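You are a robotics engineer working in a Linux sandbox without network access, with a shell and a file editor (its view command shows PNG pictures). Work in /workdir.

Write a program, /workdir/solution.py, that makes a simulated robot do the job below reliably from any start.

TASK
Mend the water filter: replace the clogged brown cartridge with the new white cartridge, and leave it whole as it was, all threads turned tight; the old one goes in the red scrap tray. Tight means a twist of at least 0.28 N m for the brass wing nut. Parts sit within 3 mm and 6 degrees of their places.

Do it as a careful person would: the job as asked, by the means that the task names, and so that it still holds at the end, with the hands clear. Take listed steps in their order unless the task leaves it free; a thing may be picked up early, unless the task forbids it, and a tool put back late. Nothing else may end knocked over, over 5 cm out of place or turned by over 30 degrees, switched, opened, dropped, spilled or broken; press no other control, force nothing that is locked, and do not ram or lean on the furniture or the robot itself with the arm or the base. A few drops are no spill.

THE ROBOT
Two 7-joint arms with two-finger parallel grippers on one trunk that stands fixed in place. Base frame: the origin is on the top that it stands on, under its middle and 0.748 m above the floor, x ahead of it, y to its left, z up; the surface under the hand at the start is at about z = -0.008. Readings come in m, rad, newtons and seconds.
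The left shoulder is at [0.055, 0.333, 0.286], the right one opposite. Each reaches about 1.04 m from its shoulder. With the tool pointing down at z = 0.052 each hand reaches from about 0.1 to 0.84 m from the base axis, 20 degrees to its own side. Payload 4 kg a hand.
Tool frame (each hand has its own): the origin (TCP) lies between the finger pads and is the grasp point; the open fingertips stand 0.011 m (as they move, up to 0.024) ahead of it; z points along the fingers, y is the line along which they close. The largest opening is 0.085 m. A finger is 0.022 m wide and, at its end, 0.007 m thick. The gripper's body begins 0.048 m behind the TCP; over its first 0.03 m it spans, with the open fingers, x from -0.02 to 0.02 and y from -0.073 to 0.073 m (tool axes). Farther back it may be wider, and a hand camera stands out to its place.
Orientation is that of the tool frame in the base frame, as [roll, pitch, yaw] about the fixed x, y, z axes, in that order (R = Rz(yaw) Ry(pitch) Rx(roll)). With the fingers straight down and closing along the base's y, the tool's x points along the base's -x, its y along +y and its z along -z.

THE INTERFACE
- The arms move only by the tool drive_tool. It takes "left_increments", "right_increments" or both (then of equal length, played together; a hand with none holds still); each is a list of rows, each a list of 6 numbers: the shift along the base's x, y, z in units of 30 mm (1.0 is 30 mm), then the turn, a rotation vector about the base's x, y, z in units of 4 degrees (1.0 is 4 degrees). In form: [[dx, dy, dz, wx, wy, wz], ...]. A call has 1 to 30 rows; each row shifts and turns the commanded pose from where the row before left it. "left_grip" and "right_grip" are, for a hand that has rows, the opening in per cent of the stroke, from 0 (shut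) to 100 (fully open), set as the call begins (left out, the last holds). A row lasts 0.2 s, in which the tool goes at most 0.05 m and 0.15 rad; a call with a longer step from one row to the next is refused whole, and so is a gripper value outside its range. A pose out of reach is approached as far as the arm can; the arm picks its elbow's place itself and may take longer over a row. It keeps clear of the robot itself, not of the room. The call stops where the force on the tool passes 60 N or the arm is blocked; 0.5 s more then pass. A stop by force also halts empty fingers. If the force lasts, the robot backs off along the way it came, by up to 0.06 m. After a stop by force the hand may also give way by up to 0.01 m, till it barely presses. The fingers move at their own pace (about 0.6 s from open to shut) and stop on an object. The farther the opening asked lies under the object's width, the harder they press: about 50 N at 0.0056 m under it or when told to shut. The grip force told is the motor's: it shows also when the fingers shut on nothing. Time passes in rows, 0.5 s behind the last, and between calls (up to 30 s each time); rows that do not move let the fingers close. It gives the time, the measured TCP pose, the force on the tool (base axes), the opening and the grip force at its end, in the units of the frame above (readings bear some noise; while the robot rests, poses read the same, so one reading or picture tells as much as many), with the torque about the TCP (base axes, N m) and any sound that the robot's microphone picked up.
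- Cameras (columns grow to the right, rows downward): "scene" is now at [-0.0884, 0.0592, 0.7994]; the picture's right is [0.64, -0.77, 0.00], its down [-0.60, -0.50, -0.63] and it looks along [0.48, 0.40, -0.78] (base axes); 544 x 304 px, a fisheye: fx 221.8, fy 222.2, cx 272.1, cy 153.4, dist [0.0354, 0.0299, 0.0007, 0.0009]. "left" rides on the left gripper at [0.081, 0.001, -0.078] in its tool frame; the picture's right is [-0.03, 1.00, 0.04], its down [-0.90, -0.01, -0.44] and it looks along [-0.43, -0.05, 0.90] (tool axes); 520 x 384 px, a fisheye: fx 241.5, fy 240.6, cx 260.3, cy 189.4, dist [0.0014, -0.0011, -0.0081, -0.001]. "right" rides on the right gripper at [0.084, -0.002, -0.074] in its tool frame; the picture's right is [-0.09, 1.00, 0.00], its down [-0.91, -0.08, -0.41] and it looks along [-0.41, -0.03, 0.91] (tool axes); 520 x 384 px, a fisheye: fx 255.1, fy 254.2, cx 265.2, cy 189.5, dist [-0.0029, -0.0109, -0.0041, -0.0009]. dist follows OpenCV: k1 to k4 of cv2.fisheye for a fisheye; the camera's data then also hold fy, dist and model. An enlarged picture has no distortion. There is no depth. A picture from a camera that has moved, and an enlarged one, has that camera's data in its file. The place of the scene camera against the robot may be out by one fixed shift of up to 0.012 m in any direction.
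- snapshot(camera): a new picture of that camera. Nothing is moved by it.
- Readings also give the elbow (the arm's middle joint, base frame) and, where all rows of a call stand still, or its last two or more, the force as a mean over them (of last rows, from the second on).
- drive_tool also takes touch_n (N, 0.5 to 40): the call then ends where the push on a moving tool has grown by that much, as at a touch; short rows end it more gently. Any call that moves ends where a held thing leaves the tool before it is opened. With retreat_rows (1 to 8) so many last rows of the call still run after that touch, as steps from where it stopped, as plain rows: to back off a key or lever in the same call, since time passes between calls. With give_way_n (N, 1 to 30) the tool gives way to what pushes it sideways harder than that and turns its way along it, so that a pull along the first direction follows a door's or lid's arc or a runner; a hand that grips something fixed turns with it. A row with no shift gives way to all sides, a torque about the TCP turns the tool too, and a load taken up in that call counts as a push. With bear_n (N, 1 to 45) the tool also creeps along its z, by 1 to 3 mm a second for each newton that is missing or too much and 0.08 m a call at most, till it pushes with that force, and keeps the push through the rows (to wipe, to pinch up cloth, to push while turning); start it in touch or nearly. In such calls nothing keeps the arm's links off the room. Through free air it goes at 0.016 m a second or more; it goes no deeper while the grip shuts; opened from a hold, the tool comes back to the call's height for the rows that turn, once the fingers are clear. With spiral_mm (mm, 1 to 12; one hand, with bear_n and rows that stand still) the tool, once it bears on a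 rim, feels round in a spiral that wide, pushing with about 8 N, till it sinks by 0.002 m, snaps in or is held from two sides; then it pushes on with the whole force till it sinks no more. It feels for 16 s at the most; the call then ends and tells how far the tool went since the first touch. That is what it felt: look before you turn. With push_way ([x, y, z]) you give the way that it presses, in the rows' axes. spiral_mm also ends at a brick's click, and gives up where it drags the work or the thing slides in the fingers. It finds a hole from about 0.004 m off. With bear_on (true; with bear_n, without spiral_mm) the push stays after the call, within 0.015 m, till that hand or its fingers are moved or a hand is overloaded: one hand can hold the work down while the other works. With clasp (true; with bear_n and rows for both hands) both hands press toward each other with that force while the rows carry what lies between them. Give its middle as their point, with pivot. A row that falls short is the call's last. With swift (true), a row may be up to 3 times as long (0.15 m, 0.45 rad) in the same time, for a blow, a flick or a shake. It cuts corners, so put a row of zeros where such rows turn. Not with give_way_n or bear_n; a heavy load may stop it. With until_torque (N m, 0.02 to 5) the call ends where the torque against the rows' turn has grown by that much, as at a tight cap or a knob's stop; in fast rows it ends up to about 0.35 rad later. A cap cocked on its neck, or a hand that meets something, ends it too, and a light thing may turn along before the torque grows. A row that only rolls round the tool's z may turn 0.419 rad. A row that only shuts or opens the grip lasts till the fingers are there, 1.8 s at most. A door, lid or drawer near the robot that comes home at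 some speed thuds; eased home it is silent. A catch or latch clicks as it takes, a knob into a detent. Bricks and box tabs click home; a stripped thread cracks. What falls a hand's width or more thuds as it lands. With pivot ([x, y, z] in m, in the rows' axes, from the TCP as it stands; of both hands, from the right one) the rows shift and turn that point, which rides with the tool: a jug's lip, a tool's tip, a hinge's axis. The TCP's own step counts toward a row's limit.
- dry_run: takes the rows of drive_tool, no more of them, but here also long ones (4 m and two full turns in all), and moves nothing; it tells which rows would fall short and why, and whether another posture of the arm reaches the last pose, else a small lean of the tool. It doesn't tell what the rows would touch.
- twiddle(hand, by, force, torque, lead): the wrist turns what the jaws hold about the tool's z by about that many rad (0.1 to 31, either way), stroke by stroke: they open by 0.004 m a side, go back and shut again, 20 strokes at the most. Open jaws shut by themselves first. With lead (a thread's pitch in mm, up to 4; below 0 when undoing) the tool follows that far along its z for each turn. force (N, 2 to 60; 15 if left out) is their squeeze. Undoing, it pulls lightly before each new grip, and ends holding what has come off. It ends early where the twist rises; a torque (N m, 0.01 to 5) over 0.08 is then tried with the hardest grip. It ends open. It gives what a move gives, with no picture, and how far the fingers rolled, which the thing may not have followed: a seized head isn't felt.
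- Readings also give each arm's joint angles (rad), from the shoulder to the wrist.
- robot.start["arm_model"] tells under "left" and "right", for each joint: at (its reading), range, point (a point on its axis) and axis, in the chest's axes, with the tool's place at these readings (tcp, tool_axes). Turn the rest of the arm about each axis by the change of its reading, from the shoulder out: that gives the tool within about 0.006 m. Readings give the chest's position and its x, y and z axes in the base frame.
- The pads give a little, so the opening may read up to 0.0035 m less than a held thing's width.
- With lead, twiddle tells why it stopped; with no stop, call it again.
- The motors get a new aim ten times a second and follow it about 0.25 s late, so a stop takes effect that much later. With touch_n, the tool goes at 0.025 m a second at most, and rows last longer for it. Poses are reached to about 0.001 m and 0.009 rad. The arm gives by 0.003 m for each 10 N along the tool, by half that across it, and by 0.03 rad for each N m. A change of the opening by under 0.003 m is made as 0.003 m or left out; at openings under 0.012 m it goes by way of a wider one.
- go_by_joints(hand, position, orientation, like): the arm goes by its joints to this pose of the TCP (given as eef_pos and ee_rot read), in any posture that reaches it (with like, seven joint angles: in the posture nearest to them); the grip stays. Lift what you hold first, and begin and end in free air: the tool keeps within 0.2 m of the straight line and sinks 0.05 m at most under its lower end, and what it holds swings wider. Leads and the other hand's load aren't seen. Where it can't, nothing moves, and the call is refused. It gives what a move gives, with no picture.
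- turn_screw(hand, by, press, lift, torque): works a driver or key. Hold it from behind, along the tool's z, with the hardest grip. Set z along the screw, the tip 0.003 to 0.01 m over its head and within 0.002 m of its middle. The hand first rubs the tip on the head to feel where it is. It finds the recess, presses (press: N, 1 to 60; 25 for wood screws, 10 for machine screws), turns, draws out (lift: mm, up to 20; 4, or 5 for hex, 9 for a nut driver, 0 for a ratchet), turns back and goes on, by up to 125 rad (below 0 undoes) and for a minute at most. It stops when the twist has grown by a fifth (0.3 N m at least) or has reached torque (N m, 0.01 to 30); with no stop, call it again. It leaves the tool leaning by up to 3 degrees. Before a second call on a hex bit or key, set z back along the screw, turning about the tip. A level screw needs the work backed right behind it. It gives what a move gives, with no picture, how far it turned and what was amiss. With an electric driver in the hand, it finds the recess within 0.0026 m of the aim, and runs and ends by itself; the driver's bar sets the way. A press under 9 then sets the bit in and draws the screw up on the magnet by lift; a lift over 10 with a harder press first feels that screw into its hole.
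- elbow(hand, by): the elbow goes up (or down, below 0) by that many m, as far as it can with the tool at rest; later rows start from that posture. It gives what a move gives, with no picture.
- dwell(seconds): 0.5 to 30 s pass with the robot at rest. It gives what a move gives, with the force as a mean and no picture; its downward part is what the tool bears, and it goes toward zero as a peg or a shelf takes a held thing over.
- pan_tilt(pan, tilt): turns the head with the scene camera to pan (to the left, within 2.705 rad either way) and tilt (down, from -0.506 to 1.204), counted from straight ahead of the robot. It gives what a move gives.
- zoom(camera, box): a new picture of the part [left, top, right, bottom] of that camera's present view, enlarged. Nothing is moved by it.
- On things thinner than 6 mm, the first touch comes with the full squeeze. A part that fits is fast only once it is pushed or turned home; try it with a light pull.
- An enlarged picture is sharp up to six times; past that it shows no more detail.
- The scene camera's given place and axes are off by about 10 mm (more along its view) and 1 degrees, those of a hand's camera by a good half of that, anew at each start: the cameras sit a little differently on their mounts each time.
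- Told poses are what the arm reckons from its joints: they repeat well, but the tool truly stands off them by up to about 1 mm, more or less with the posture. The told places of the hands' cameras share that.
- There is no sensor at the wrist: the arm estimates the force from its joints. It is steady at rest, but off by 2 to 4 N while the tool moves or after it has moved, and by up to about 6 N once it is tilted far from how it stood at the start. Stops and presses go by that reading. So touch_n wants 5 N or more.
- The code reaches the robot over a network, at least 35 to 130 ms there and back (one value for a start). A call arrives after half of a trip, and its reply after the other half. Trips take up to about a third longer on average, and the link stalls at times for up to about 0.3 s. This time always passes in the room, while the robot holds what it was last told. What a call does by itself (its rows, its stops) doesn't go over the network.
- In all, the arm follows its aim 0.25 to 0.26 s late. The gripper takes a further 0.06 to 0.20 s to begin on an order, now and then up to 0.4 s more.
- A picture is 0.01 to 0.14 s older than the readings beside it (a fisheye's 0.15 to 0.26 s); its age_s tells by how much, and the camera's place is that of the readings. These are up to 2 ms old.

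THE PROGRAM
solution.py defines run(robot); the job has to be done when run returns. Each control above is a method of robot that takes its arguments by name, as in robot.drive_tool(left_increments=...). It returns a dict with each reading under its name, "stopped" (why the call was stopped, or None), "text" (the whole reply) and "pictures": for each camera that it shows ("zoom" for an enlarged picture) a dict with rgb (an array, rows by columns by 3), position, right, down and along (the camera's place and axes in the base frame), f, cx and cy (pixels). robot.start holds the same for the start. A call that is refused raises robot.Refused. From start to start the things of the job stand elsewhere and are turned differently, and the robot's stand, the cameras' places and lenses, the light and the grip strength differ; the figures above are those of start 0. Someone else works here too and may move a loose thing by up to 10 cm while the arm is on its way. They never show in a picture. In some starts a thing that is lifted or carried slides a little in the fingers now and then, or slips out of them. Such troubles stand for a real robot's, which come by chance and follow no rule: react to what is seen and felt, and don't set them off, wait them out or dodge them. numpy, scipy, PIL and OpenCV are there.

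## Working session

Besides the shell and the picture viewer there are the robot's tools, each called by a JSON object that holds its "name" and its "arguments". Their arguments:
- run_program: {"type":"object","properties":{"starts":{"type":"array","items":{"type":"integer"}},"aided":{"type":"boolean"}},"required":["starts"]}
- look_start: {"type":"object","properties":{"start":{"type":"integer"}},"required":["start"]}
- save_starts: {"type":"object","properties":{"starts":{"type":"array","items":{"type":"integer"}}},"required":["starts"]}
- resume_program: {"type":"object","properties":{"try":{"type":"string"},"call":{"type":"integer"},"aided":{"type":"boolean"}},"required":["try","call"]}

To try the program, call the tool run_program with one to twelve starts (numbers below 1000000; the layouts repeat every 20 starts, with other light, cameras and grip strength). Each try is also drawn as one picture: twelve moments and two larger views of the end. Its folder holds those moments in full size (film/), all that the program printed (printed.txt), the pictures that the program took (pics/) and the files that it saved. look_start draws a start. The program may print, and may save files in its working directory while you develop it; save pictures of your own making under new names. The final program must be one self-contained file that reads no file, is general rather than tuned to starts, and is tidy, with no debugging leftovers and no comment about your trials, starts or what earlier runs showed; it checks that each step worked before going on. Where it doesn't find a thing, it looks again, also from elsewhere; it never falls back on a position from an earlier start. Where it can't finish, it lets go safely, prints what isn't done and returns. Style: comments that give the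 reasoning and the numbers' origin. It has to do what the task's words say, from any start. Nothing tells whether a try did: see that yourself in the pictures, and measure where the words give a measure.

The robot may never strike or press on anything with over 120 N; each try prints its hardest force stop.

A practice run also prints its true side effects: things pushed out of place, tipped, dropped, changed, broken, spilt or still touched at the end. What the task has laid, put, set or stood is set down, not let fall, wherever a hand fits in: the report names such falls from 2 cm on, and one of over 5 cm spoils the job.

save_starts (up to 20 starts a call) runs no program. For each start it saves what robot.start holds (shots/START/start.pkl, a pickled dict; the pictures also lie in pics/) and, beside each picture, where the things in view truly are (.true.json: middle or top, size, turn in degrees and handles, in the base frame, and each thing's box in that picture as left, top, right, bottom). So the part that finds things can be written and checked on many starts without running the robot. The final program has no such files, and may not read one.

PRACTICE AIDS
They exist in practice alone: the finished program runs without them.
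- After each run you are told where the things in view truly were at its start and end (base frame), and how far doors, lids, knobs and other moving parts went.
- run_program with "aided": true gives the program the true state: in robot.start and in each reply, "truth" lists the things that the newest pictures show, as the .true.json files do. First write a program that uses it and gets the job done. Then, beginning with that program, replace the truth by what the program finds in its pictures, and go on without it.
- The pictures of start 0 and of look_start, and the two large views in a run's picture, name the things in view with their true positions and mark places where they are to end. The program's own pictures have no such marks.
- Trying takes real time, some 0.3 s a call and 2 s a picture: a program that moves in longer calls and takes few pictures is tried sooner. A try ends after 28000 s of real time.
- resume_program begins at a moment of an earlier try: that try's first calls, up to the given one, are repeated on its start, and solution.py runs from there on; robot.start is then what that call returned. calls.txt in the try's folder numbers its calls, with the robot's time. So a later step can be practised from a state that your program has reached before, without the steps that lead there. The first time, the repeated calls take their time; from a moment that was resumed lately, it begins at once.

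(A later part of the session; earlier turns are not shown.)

View /workdir/runs/038_start248/film.png

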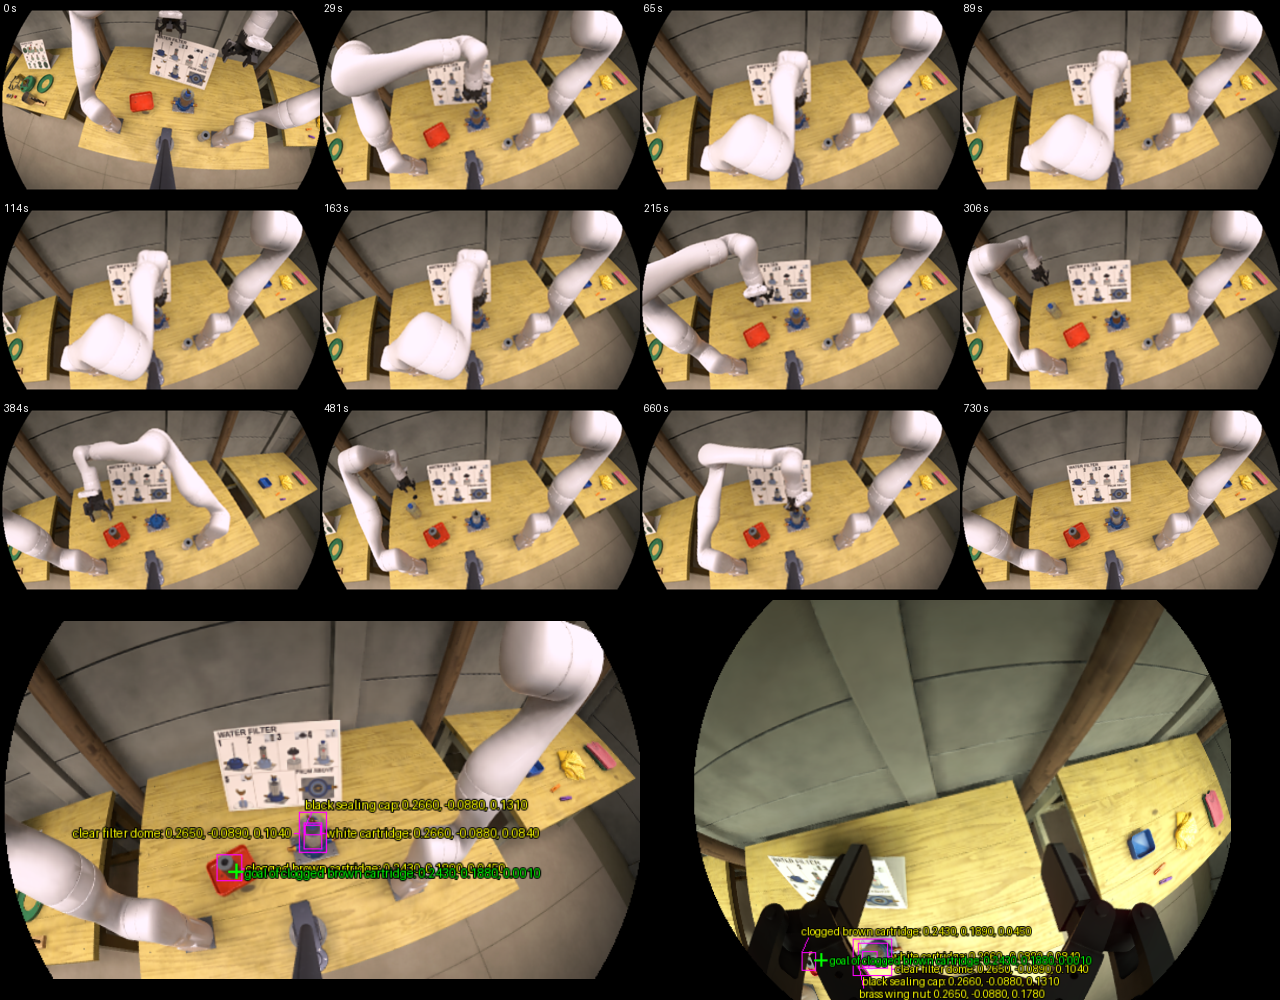

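View /workdir/runs/038_start244/film.png

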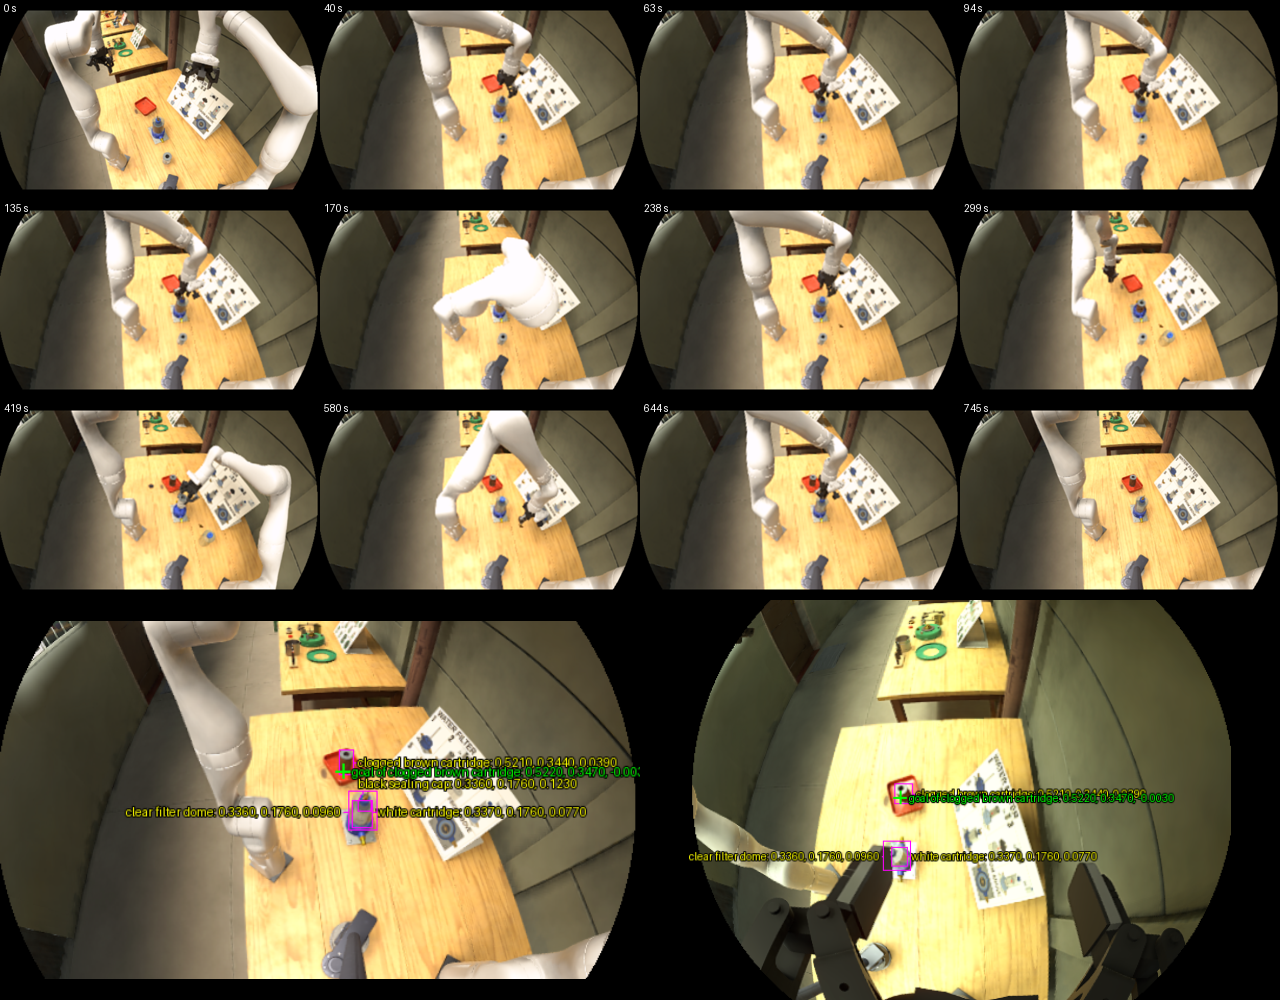

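{"name": "run_program", "arguments": {"starts": [250,251,252,253,254,255,256,257,258,259]}}

```text
start 250: the program ran to its end; ended at 812 s after 438 calls; force stops 0; side effects: none; picture: runs/039_start250/film.png
truly, at the start (base frame, m): white cartridge middle [0.287, -0.232, 0.034], turned 127.0 degrees; black sealing cap middle [0.31, -0.037, 0.125], turned -85.0 degrees; clear filter dome middle [0.31, -0.037, 0.098], turned -85.0 degrees; brass wing nut middle [0.31, -0.037, 0.172], turned -85.0 degrees; clogged brown cartridge middle [0.31, -0.037, 0.077], turned -85.0 degrees; bore scrap top [0.308, 0.205, -0.006], turned -82.0 degrees; leaflet middle [0.616, -0.13, 0.119], turned -105.0 degrees; red scrap tray middle [0.308, 0.205, 0.006], turned -82.0 degrees
truly, at the end (base frame, m): white cartridge middle [0.31, -0.037, 0.077], turned 64.0 degrees; black sealing cap middle [0.31, -0.037, 0.125], turned -80.0 degrees; clear filter dome middle [0.31, -0.037, 0.098], turned -105.0 degrees; brass wing nut middle [0.31, -0.037, 0.172], turned -67.0 degrees; clogged brown cartridge middle [0.309, 0.206, 0.038], turned 22.0 degrees; bore scrap top [0.308, 0.205, -0.006], turned -82.0 degrees
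Trying again: stopped in row 6 (left hand): the held thing left the tool; the commanded pose is now the measured one
Trying again: stopped in row 10 (left hand): the held thing left the tool; the commanded pose is now the measured one
The filter is mended, and the old cartridge is in the tray.

start 251: the program ran to its end; ended at 643 s after 379 calls; force stops 0; side effects: none; picture: runs/039_start251/film.png
truly, at the start (base frame, m): white cartridge middle [0.426, -0.011, 0.043], turned -75.0 degrees; black sealing cap middle [0.573, 0.0, 0.14], turned -179.0 degrees; clear filter dome middle [0.573, 0.0, 0.111], turned -179.0 degrees; brass wing nut middle [0.573, 0.0, 0.191], turned -17.0 degrees; clogged brown cartridge middle [0.573, 0.0, 0.089], turned -179.0 degrees; bore scrap top [0.844, 0.028, 0.0], turned 172.0 degrees; leaflet middle [0.534, -0.294, 0.138], turned -180.0 degrees
truly, at the end (base frame, m): white cartridge middle [0.572, 0.0, 0.089], turned -64.0 degrees; black sealing cap middle [0.573, 0.0, 0.14], turned 177.0 degrees; clear filter dome middle [0.572, 0.001, 0.111], turned -180.0 degrees; brass wing nut middle [0.573, 0.0, 0.191], turned -100.0 degrees; clogged brown cartridge middle [0.844, 0.027, 0.047], turned -167.0 degrees; bore scrap top [0.844, 0.028, 0.0], turned 172.0 degrees
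The filter is mended, and the old cartridge is in the tray.

start 252: the program ran to its end; ended at 757 s after 424 calls; force stops 0; side effects: none; picture: runs/039_start252/film.png
truly, at the start (base frame, m): white cartridge middle [0.342, -0.228, 0.038], turned -58.0 degrees; black sealing cap middle [0.279, -0.071, 0.128], turned -87.0 degrees; clear filter dome middle [0.279, -0.071, 0.101], turned -87.0 degrees; brass wing nut middle [0.279, -0.071, 0.176], turned 13.0 degrees; clogged brown cartridge middle [0.279, -0.071, 0.081], turned -87.0 degrees; bore scrap top [0.24, 0.178, -0.001], turned -74.0 degrees; leaflet middle [0.556, -0.158, 0.121], turned -92.0 degrees
truly, at the end (base frame, m): white cartridge middle [0.279, -0.07, 0.081], turned -90.0 degrees; black sealing cap middle [0.279, -0.071, 0.128], turned -84.0 degrees; clear filter dome middle [0.279, -0.071, 0.101], turned -54.0 degrees; brass wing nut middle [0.279, -0.071, 0.174], turned -75.0 degrees; clogged brown cartridge middle [0.24, 0.181, 0.042], turned -44.0 degrees; bore scrap top [0.24, 0.178, -0.001], turned -74.0 degrees
Trying again: stopped in row 7 (left hand): the held thing left the tool; the commanded pose is now the measured one
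The filter is mended, and the old cartridge is in the tray.

start 253: the program ran to its end; ended at 809 s after 427 calls; force stops 0; side effects: none; picture: runs/039_start253/film.png
truly, at the start (base frame, m): white cartridge middle [0.329, 0.35, 0.04], turned -88.0 degrees; black sealing cap middle [0.362, 0.185, 0.14], turned -148.0 degrees; clear filter dome middle [0.362, 0.185, 0.11], turned -148.0 degrees; brass wing nut middle [0.362, 0.185, 0.192], turned -148.0 degrees; clogged brown cartridge middle [0.362, 0.185, 0.087], turned -148.0 degrees; bore scrap top [0.573, 0.321, -0.004], turned -164.0 degrees; leaflet middle [0.513, -0.048, 0.127], turned -138.0 degrees
truly, at the end (base frame, m): white cartridge middle [0.362, 0.185, 0.087], turned -97.0 degrees; black sealing cap middle [0.362, 0.185, 0.14], turned -138.0 degrees; clear filter dome middle [0.361, 0.185, 0.11], turned -122.0 degrees; brass wing nut middle [0.362, 0.185, 0.192], turned -101.0 degrees; clogged brown cartridge middle [0.573, 0.321, 0.044], turned -147.0 degrees; bore scrap top [0.573, 0.321, -0.004], turned -164.0 degrees
Trying again: stopped in row 7 (left hand): the held thing left the tool; the commanded pose is now the measured one
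Trying again: stopped in row 8 (left hand): the held thing left the tool; the commanded pose is now the measured one
Trying again: stopped in row 4 (left hand): the held thing left the tool; the commanded pose is now the measured one
The filter is mended, and the old cartridge is in the tray.

start 254: the program ran to its end; ended at 702 s after 383 calls; force stops 0; side effects: none; picture: runs/039_start254/film.png
truly, at the start (base frame, m): white cartridge middle [0.137, -0.234, 0.043], turned -63.0 degrees; black sealing cap middle [0.319, -0.022, 0.144], turned -85.0 degrees; clear filter dome middle [0.319, -0.022, 0.114], turned -85.0 degrees; brass wing nut middle [0.319, -0.022, 0.198], turned -85.0 degrees; clogged brown cartridge middle [0.319, -0.022, 0.091], turned -85.0 degrees; bore scrap top [0.319, 0.252, -0.002], turned -91.0 degrees; leaflet middle [0.671, -0.049, 0.117], turned -100.0 degrees
truly, at the end (base frame, m): white cartridge middle [0.319, -0.023, 0.091], turned -40.0 degrees; black sealing cap middle [0.319, -0.023, 0.144], turned -77.0 degrees; clear filter dome middle [0.318, -0.022, 0.114], turned -90.0 degrees; brass wing nut middle [0.319, -0.022, 0.198], turned -109.0 degrees; clogged brown cartridge middle [0.318, 0.249, 0.047], turned 25.0 degrees; bore scrap top [0.319, 0.252, -0.002], turned -91.0 degrees
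Trying again: stopped in row 5 (left hand): the held thing left the tool; the commanded pose is now the measured one
The filter is mended, and the old cartridge is in the tray.

start 255: the program ran to its end; ended at 665 s after 374 calls; force stops 0; side effects: none; picture: runs/039_start255/film.png
truly, at the start (base frame, m): white cartridge middle [0.353, -0.289, 0.048], turned -16.0 degrees; black sealing cap middle [0.289, -0.018, 0.148], turned -85.0 degrees; clear filter dome middle [0.289, -0.018, 0.118], turned -85.0 degrees; brass wing nut middle [0.289, -0.018, 0.201], turned -1.0 degrees; clogged brown cartridge middle [0.289, -0.018, 0.095], turned -85.0 degrees; bore scrap top [0.272, 0.254, 0.003], turned -89.0 degrees; leaflet middle [0.57, -0.067, 0.138], turned -88.0 degrees; red scrap tray middle [0.272, 0.254, 0.013], turned -89.0 degrees
truly, at the end (base frame, m): white cartridge middle [0.289, -0.019, 0.095], turned 95.0 degrees; black sealing cap middle [0.289, -0.019, 0.148], turned -83.0 degrees; clear filter dome middle [0.289, -0.019, 0.118], turned -98.0 degrees; brass wing nut middle [0.289, -0.018, 0.201], turned -174.0 degrees; clogged brown cartridge middle [0.276, 0.254, 0.051], turned -92.0 degrees; bore scrap top [0.272, 0.254, 0.003], turned -89.0 degrees
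The filter is mended, and the old cartridge is in the tray.

start 256: the program ran to its end; ended at 736 s after 403 calls; force stops 0; side effects: none; picture: runs/039_start256/film.png
truly, at the start (base frame, m): white cartridge middle [0.442, 0.114, 0.041], turned -83.0 degrees; black sealing cap middle [0.463, 0.026, 0.136], turned -176.0 degrees; clear filter dome middle [0.463, 0.026, 0.107], turned -176.0 degrees; brass wing nut middle [0.463, 0.026, 0.186], turned -176.0 degrees; clogged brown cartridge middle [0.463, 0.026, 0.086], turned -176.0 degrees; bore scrap top [0.701, 0.05, -0.002], turned -165.0 degrees; leaflet middle [0.396, -0.328, 0.132], turned -165.0 degrees
truly, at the end (base frame, m): white cartridge middle [0.463, 0.026, 0.086], turned -125.0 degrees; black sealing cap middle [0.464, 0.026, 0.136], turned 148.0 degrees; clear filter dome middle [0.463, 0.027, 0.107], turned -176.0 degrees; brass wing nut middle [0.463, 0.026, 0.186], turned 151.0 degrees; clogged brown cartridge middle [0.701, 0.047, 0.045], turned 82.0 degrees; bore scrap top [0.702, 0.05, -0.002], turned -164.0 degrees
Trying again: stopped in row 5 (left hand): the held thing left the tool; the commanded pose is now the measured one
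The filter is mended, and the old cartridge is in the tray.

start 257: the program ran to its end; ended at 728 s after 411 calls; force stops 0; side effects: none; picture: runs/039_start257/film.png
truly, at the start (base frame, m): white cartridge middle [0.302, -0.213, 0.039], turned -28.0 degrees; black sealing cap middle [0.267, -0.024, 0.13], turned -76.0 degrees; clear filter dome middle [0.267, -0.024, 0.102], turned -76.0 degrees; brass wing nut middle [0.267, -0.024, 0.177], turned -76.0 degrees; clogged brown cartridge middle [0.267, -0.024, 0.082], turned -76.0 degrees; bore scrap top [0.199, 0.219, -0.001], turned -76.0 degrees; leaflet middle [0.516, 0.117, 0.137], turned -66.0 degrees
truly, at the end (base frame, m): white cartridge middle [0.267, -0.024, 0.082], turned -101.0 degrees; black sealing cap middle [0.267, -0.024, 0.13], turned -77.0 degrees; clear filter dome middle [0.267, -0.023, 0.102], turned -53.0 degrees; brass wing nut middle [0.267, -0.024, 0.177], turned -76.0 degrees; clogged brown cartridge middle [0.201, 0.22, 0.043], turned -78.0 degrees; bore scrap top [0.199, 0.219, -0.001], turned -76.0 degrees
The filter is mended, and the old cartridge is in the tray.

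start 258: the program ran to its end; ended at 680 s after 398 calls; force stops 0; side effects: none; picture: runs/039_start258/film.png
truly, at the start (base frame, m): white cartridge middle [0.386, -0.195, 0.035], turned 106.0 degrees; black sealing cap middle [0.259, -0.096, 0.123], turned -87.0 degrees; clear filter dome middle [0.259, -0.096, 0.097], turned -87.0 degrees; brass wing nut middle [0.259, -0.096, 0.169], turned -87.0 degrees; clogged brown cartridge middle [0.259, -0.096, 0.077], turned -87.0 degrees; bore scrap top [0.253, 0.15, -0.003], turned -68.0 degrees; leaflet middle [0.6, -0.189, 0.127], turned -97.0 degrees
truly, at the end (base frame, m): white cartridge middle [0.26, -0.097, 0.077], turned 32.0 degrees; black sealing cap middle [0.259, -0.097, 0.123], turned -97.0 degrees; clear filter dome middle [0.259, -0.096, 0.097], turned -103.0 degrees; brass wing nut middle [0.259, -0.096, 0.169], turned -45.0 degrees; clogged brown cartridge middle [0.258, 0.15, 0.039], turned -34.0 degrees; bore scrap top [0.253, 0.15, -0.003], turned -68.0 degrees
Trying again: the dome is not where it should be
The filter is mended, and the old cartridge is in the tray.

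start 259: the program ran to its end; ended at 617 s after 367 calls; force stops 0; side effects: none; picture: runs/039_start259/film.png
truly, at the start (base frame, m): white cartridge middle [0.436, -0.092, 0.036], turned -162.0 degrees; black sealing cap middle [0.443, 0.076, 0.126], turned -168.0 degrees; clear filter dome middle [0.443, 0.076, 0.099], turned -168.0 degrees; brass wing nut middle [0.443, 0.076, 0.174], turned -168.0 degrees; clogged brown cartridge middle [0.443, 0.076, 0.079], turned -168.0 degrees; bore scrap top [0.67, 0.141, -0.003], turned 178.0 degrees
truly, at the end (base frame, m): white cartridge middle [0.444, 0.076, 0.079], turned -136.0 degrees; black sealing cap middle [0.444, 0.076, 0.126], turned -169.0 degrees; clear filter dome middle [0.443, 0.076, 0.099], turned -168.0 degrees; brass wing nut middle [0.443, 0.076, 0.174], turned -70.0 degrees; clogged brown cartridge middle [0.673, 0.142, 0.04], turned 171.0 degrees; bore scrap top [0.67, 0.141, -0.003], turned 178.0 degrees
The filter is mended, and the old cartridge is in the tray.
```

View /workdir/runs/039_start253/film.png

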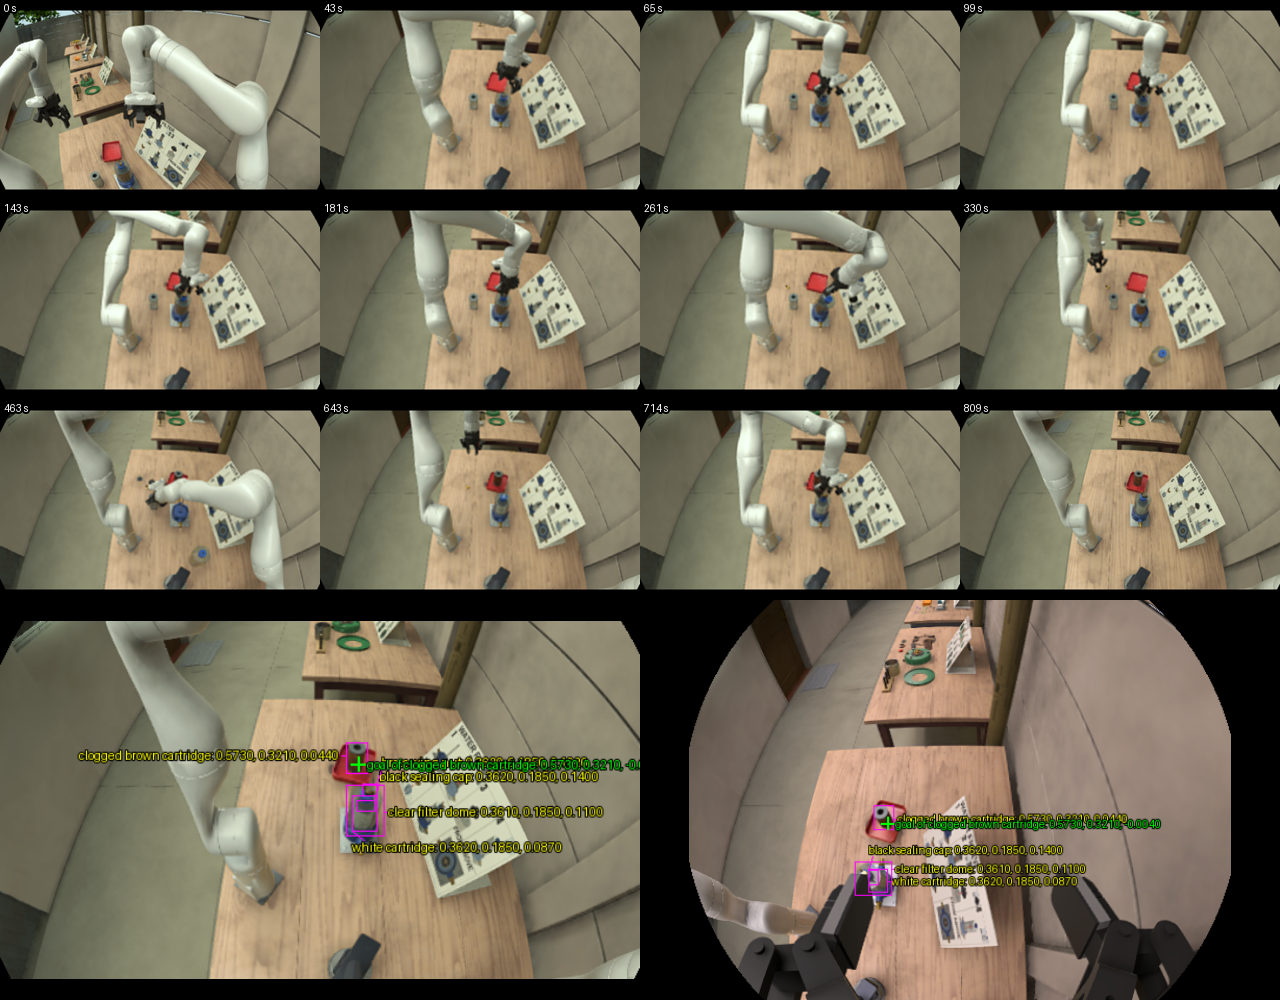

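```bash
cd /workdir && for d in runs/038_start24* runs/039_start25*; do cmp -s solution.py $d/solution.py || echo "differs $d"; done; echo same-check done; grep -c "held thing left" runs/038_start24*/printed.txt runs/039_start25*/printed.txt | grep -v ':0'; grep -nE "open\(|truth|pickle|start [0-9]|TODO|debug" solution.py; wc -l solution.py; cp solution.py solution_final_v6.py
```

```text
same-check done
runs/038_start248/printed.txt:1
runs/039_start250/printed.txt:2
runs/039_start252/printed.txt:1
runs/039_start253/printed.txt:3
runs/039_start254/printed.txt:1
runs/039_start256/printed.txt:1
1735 solution.py
```

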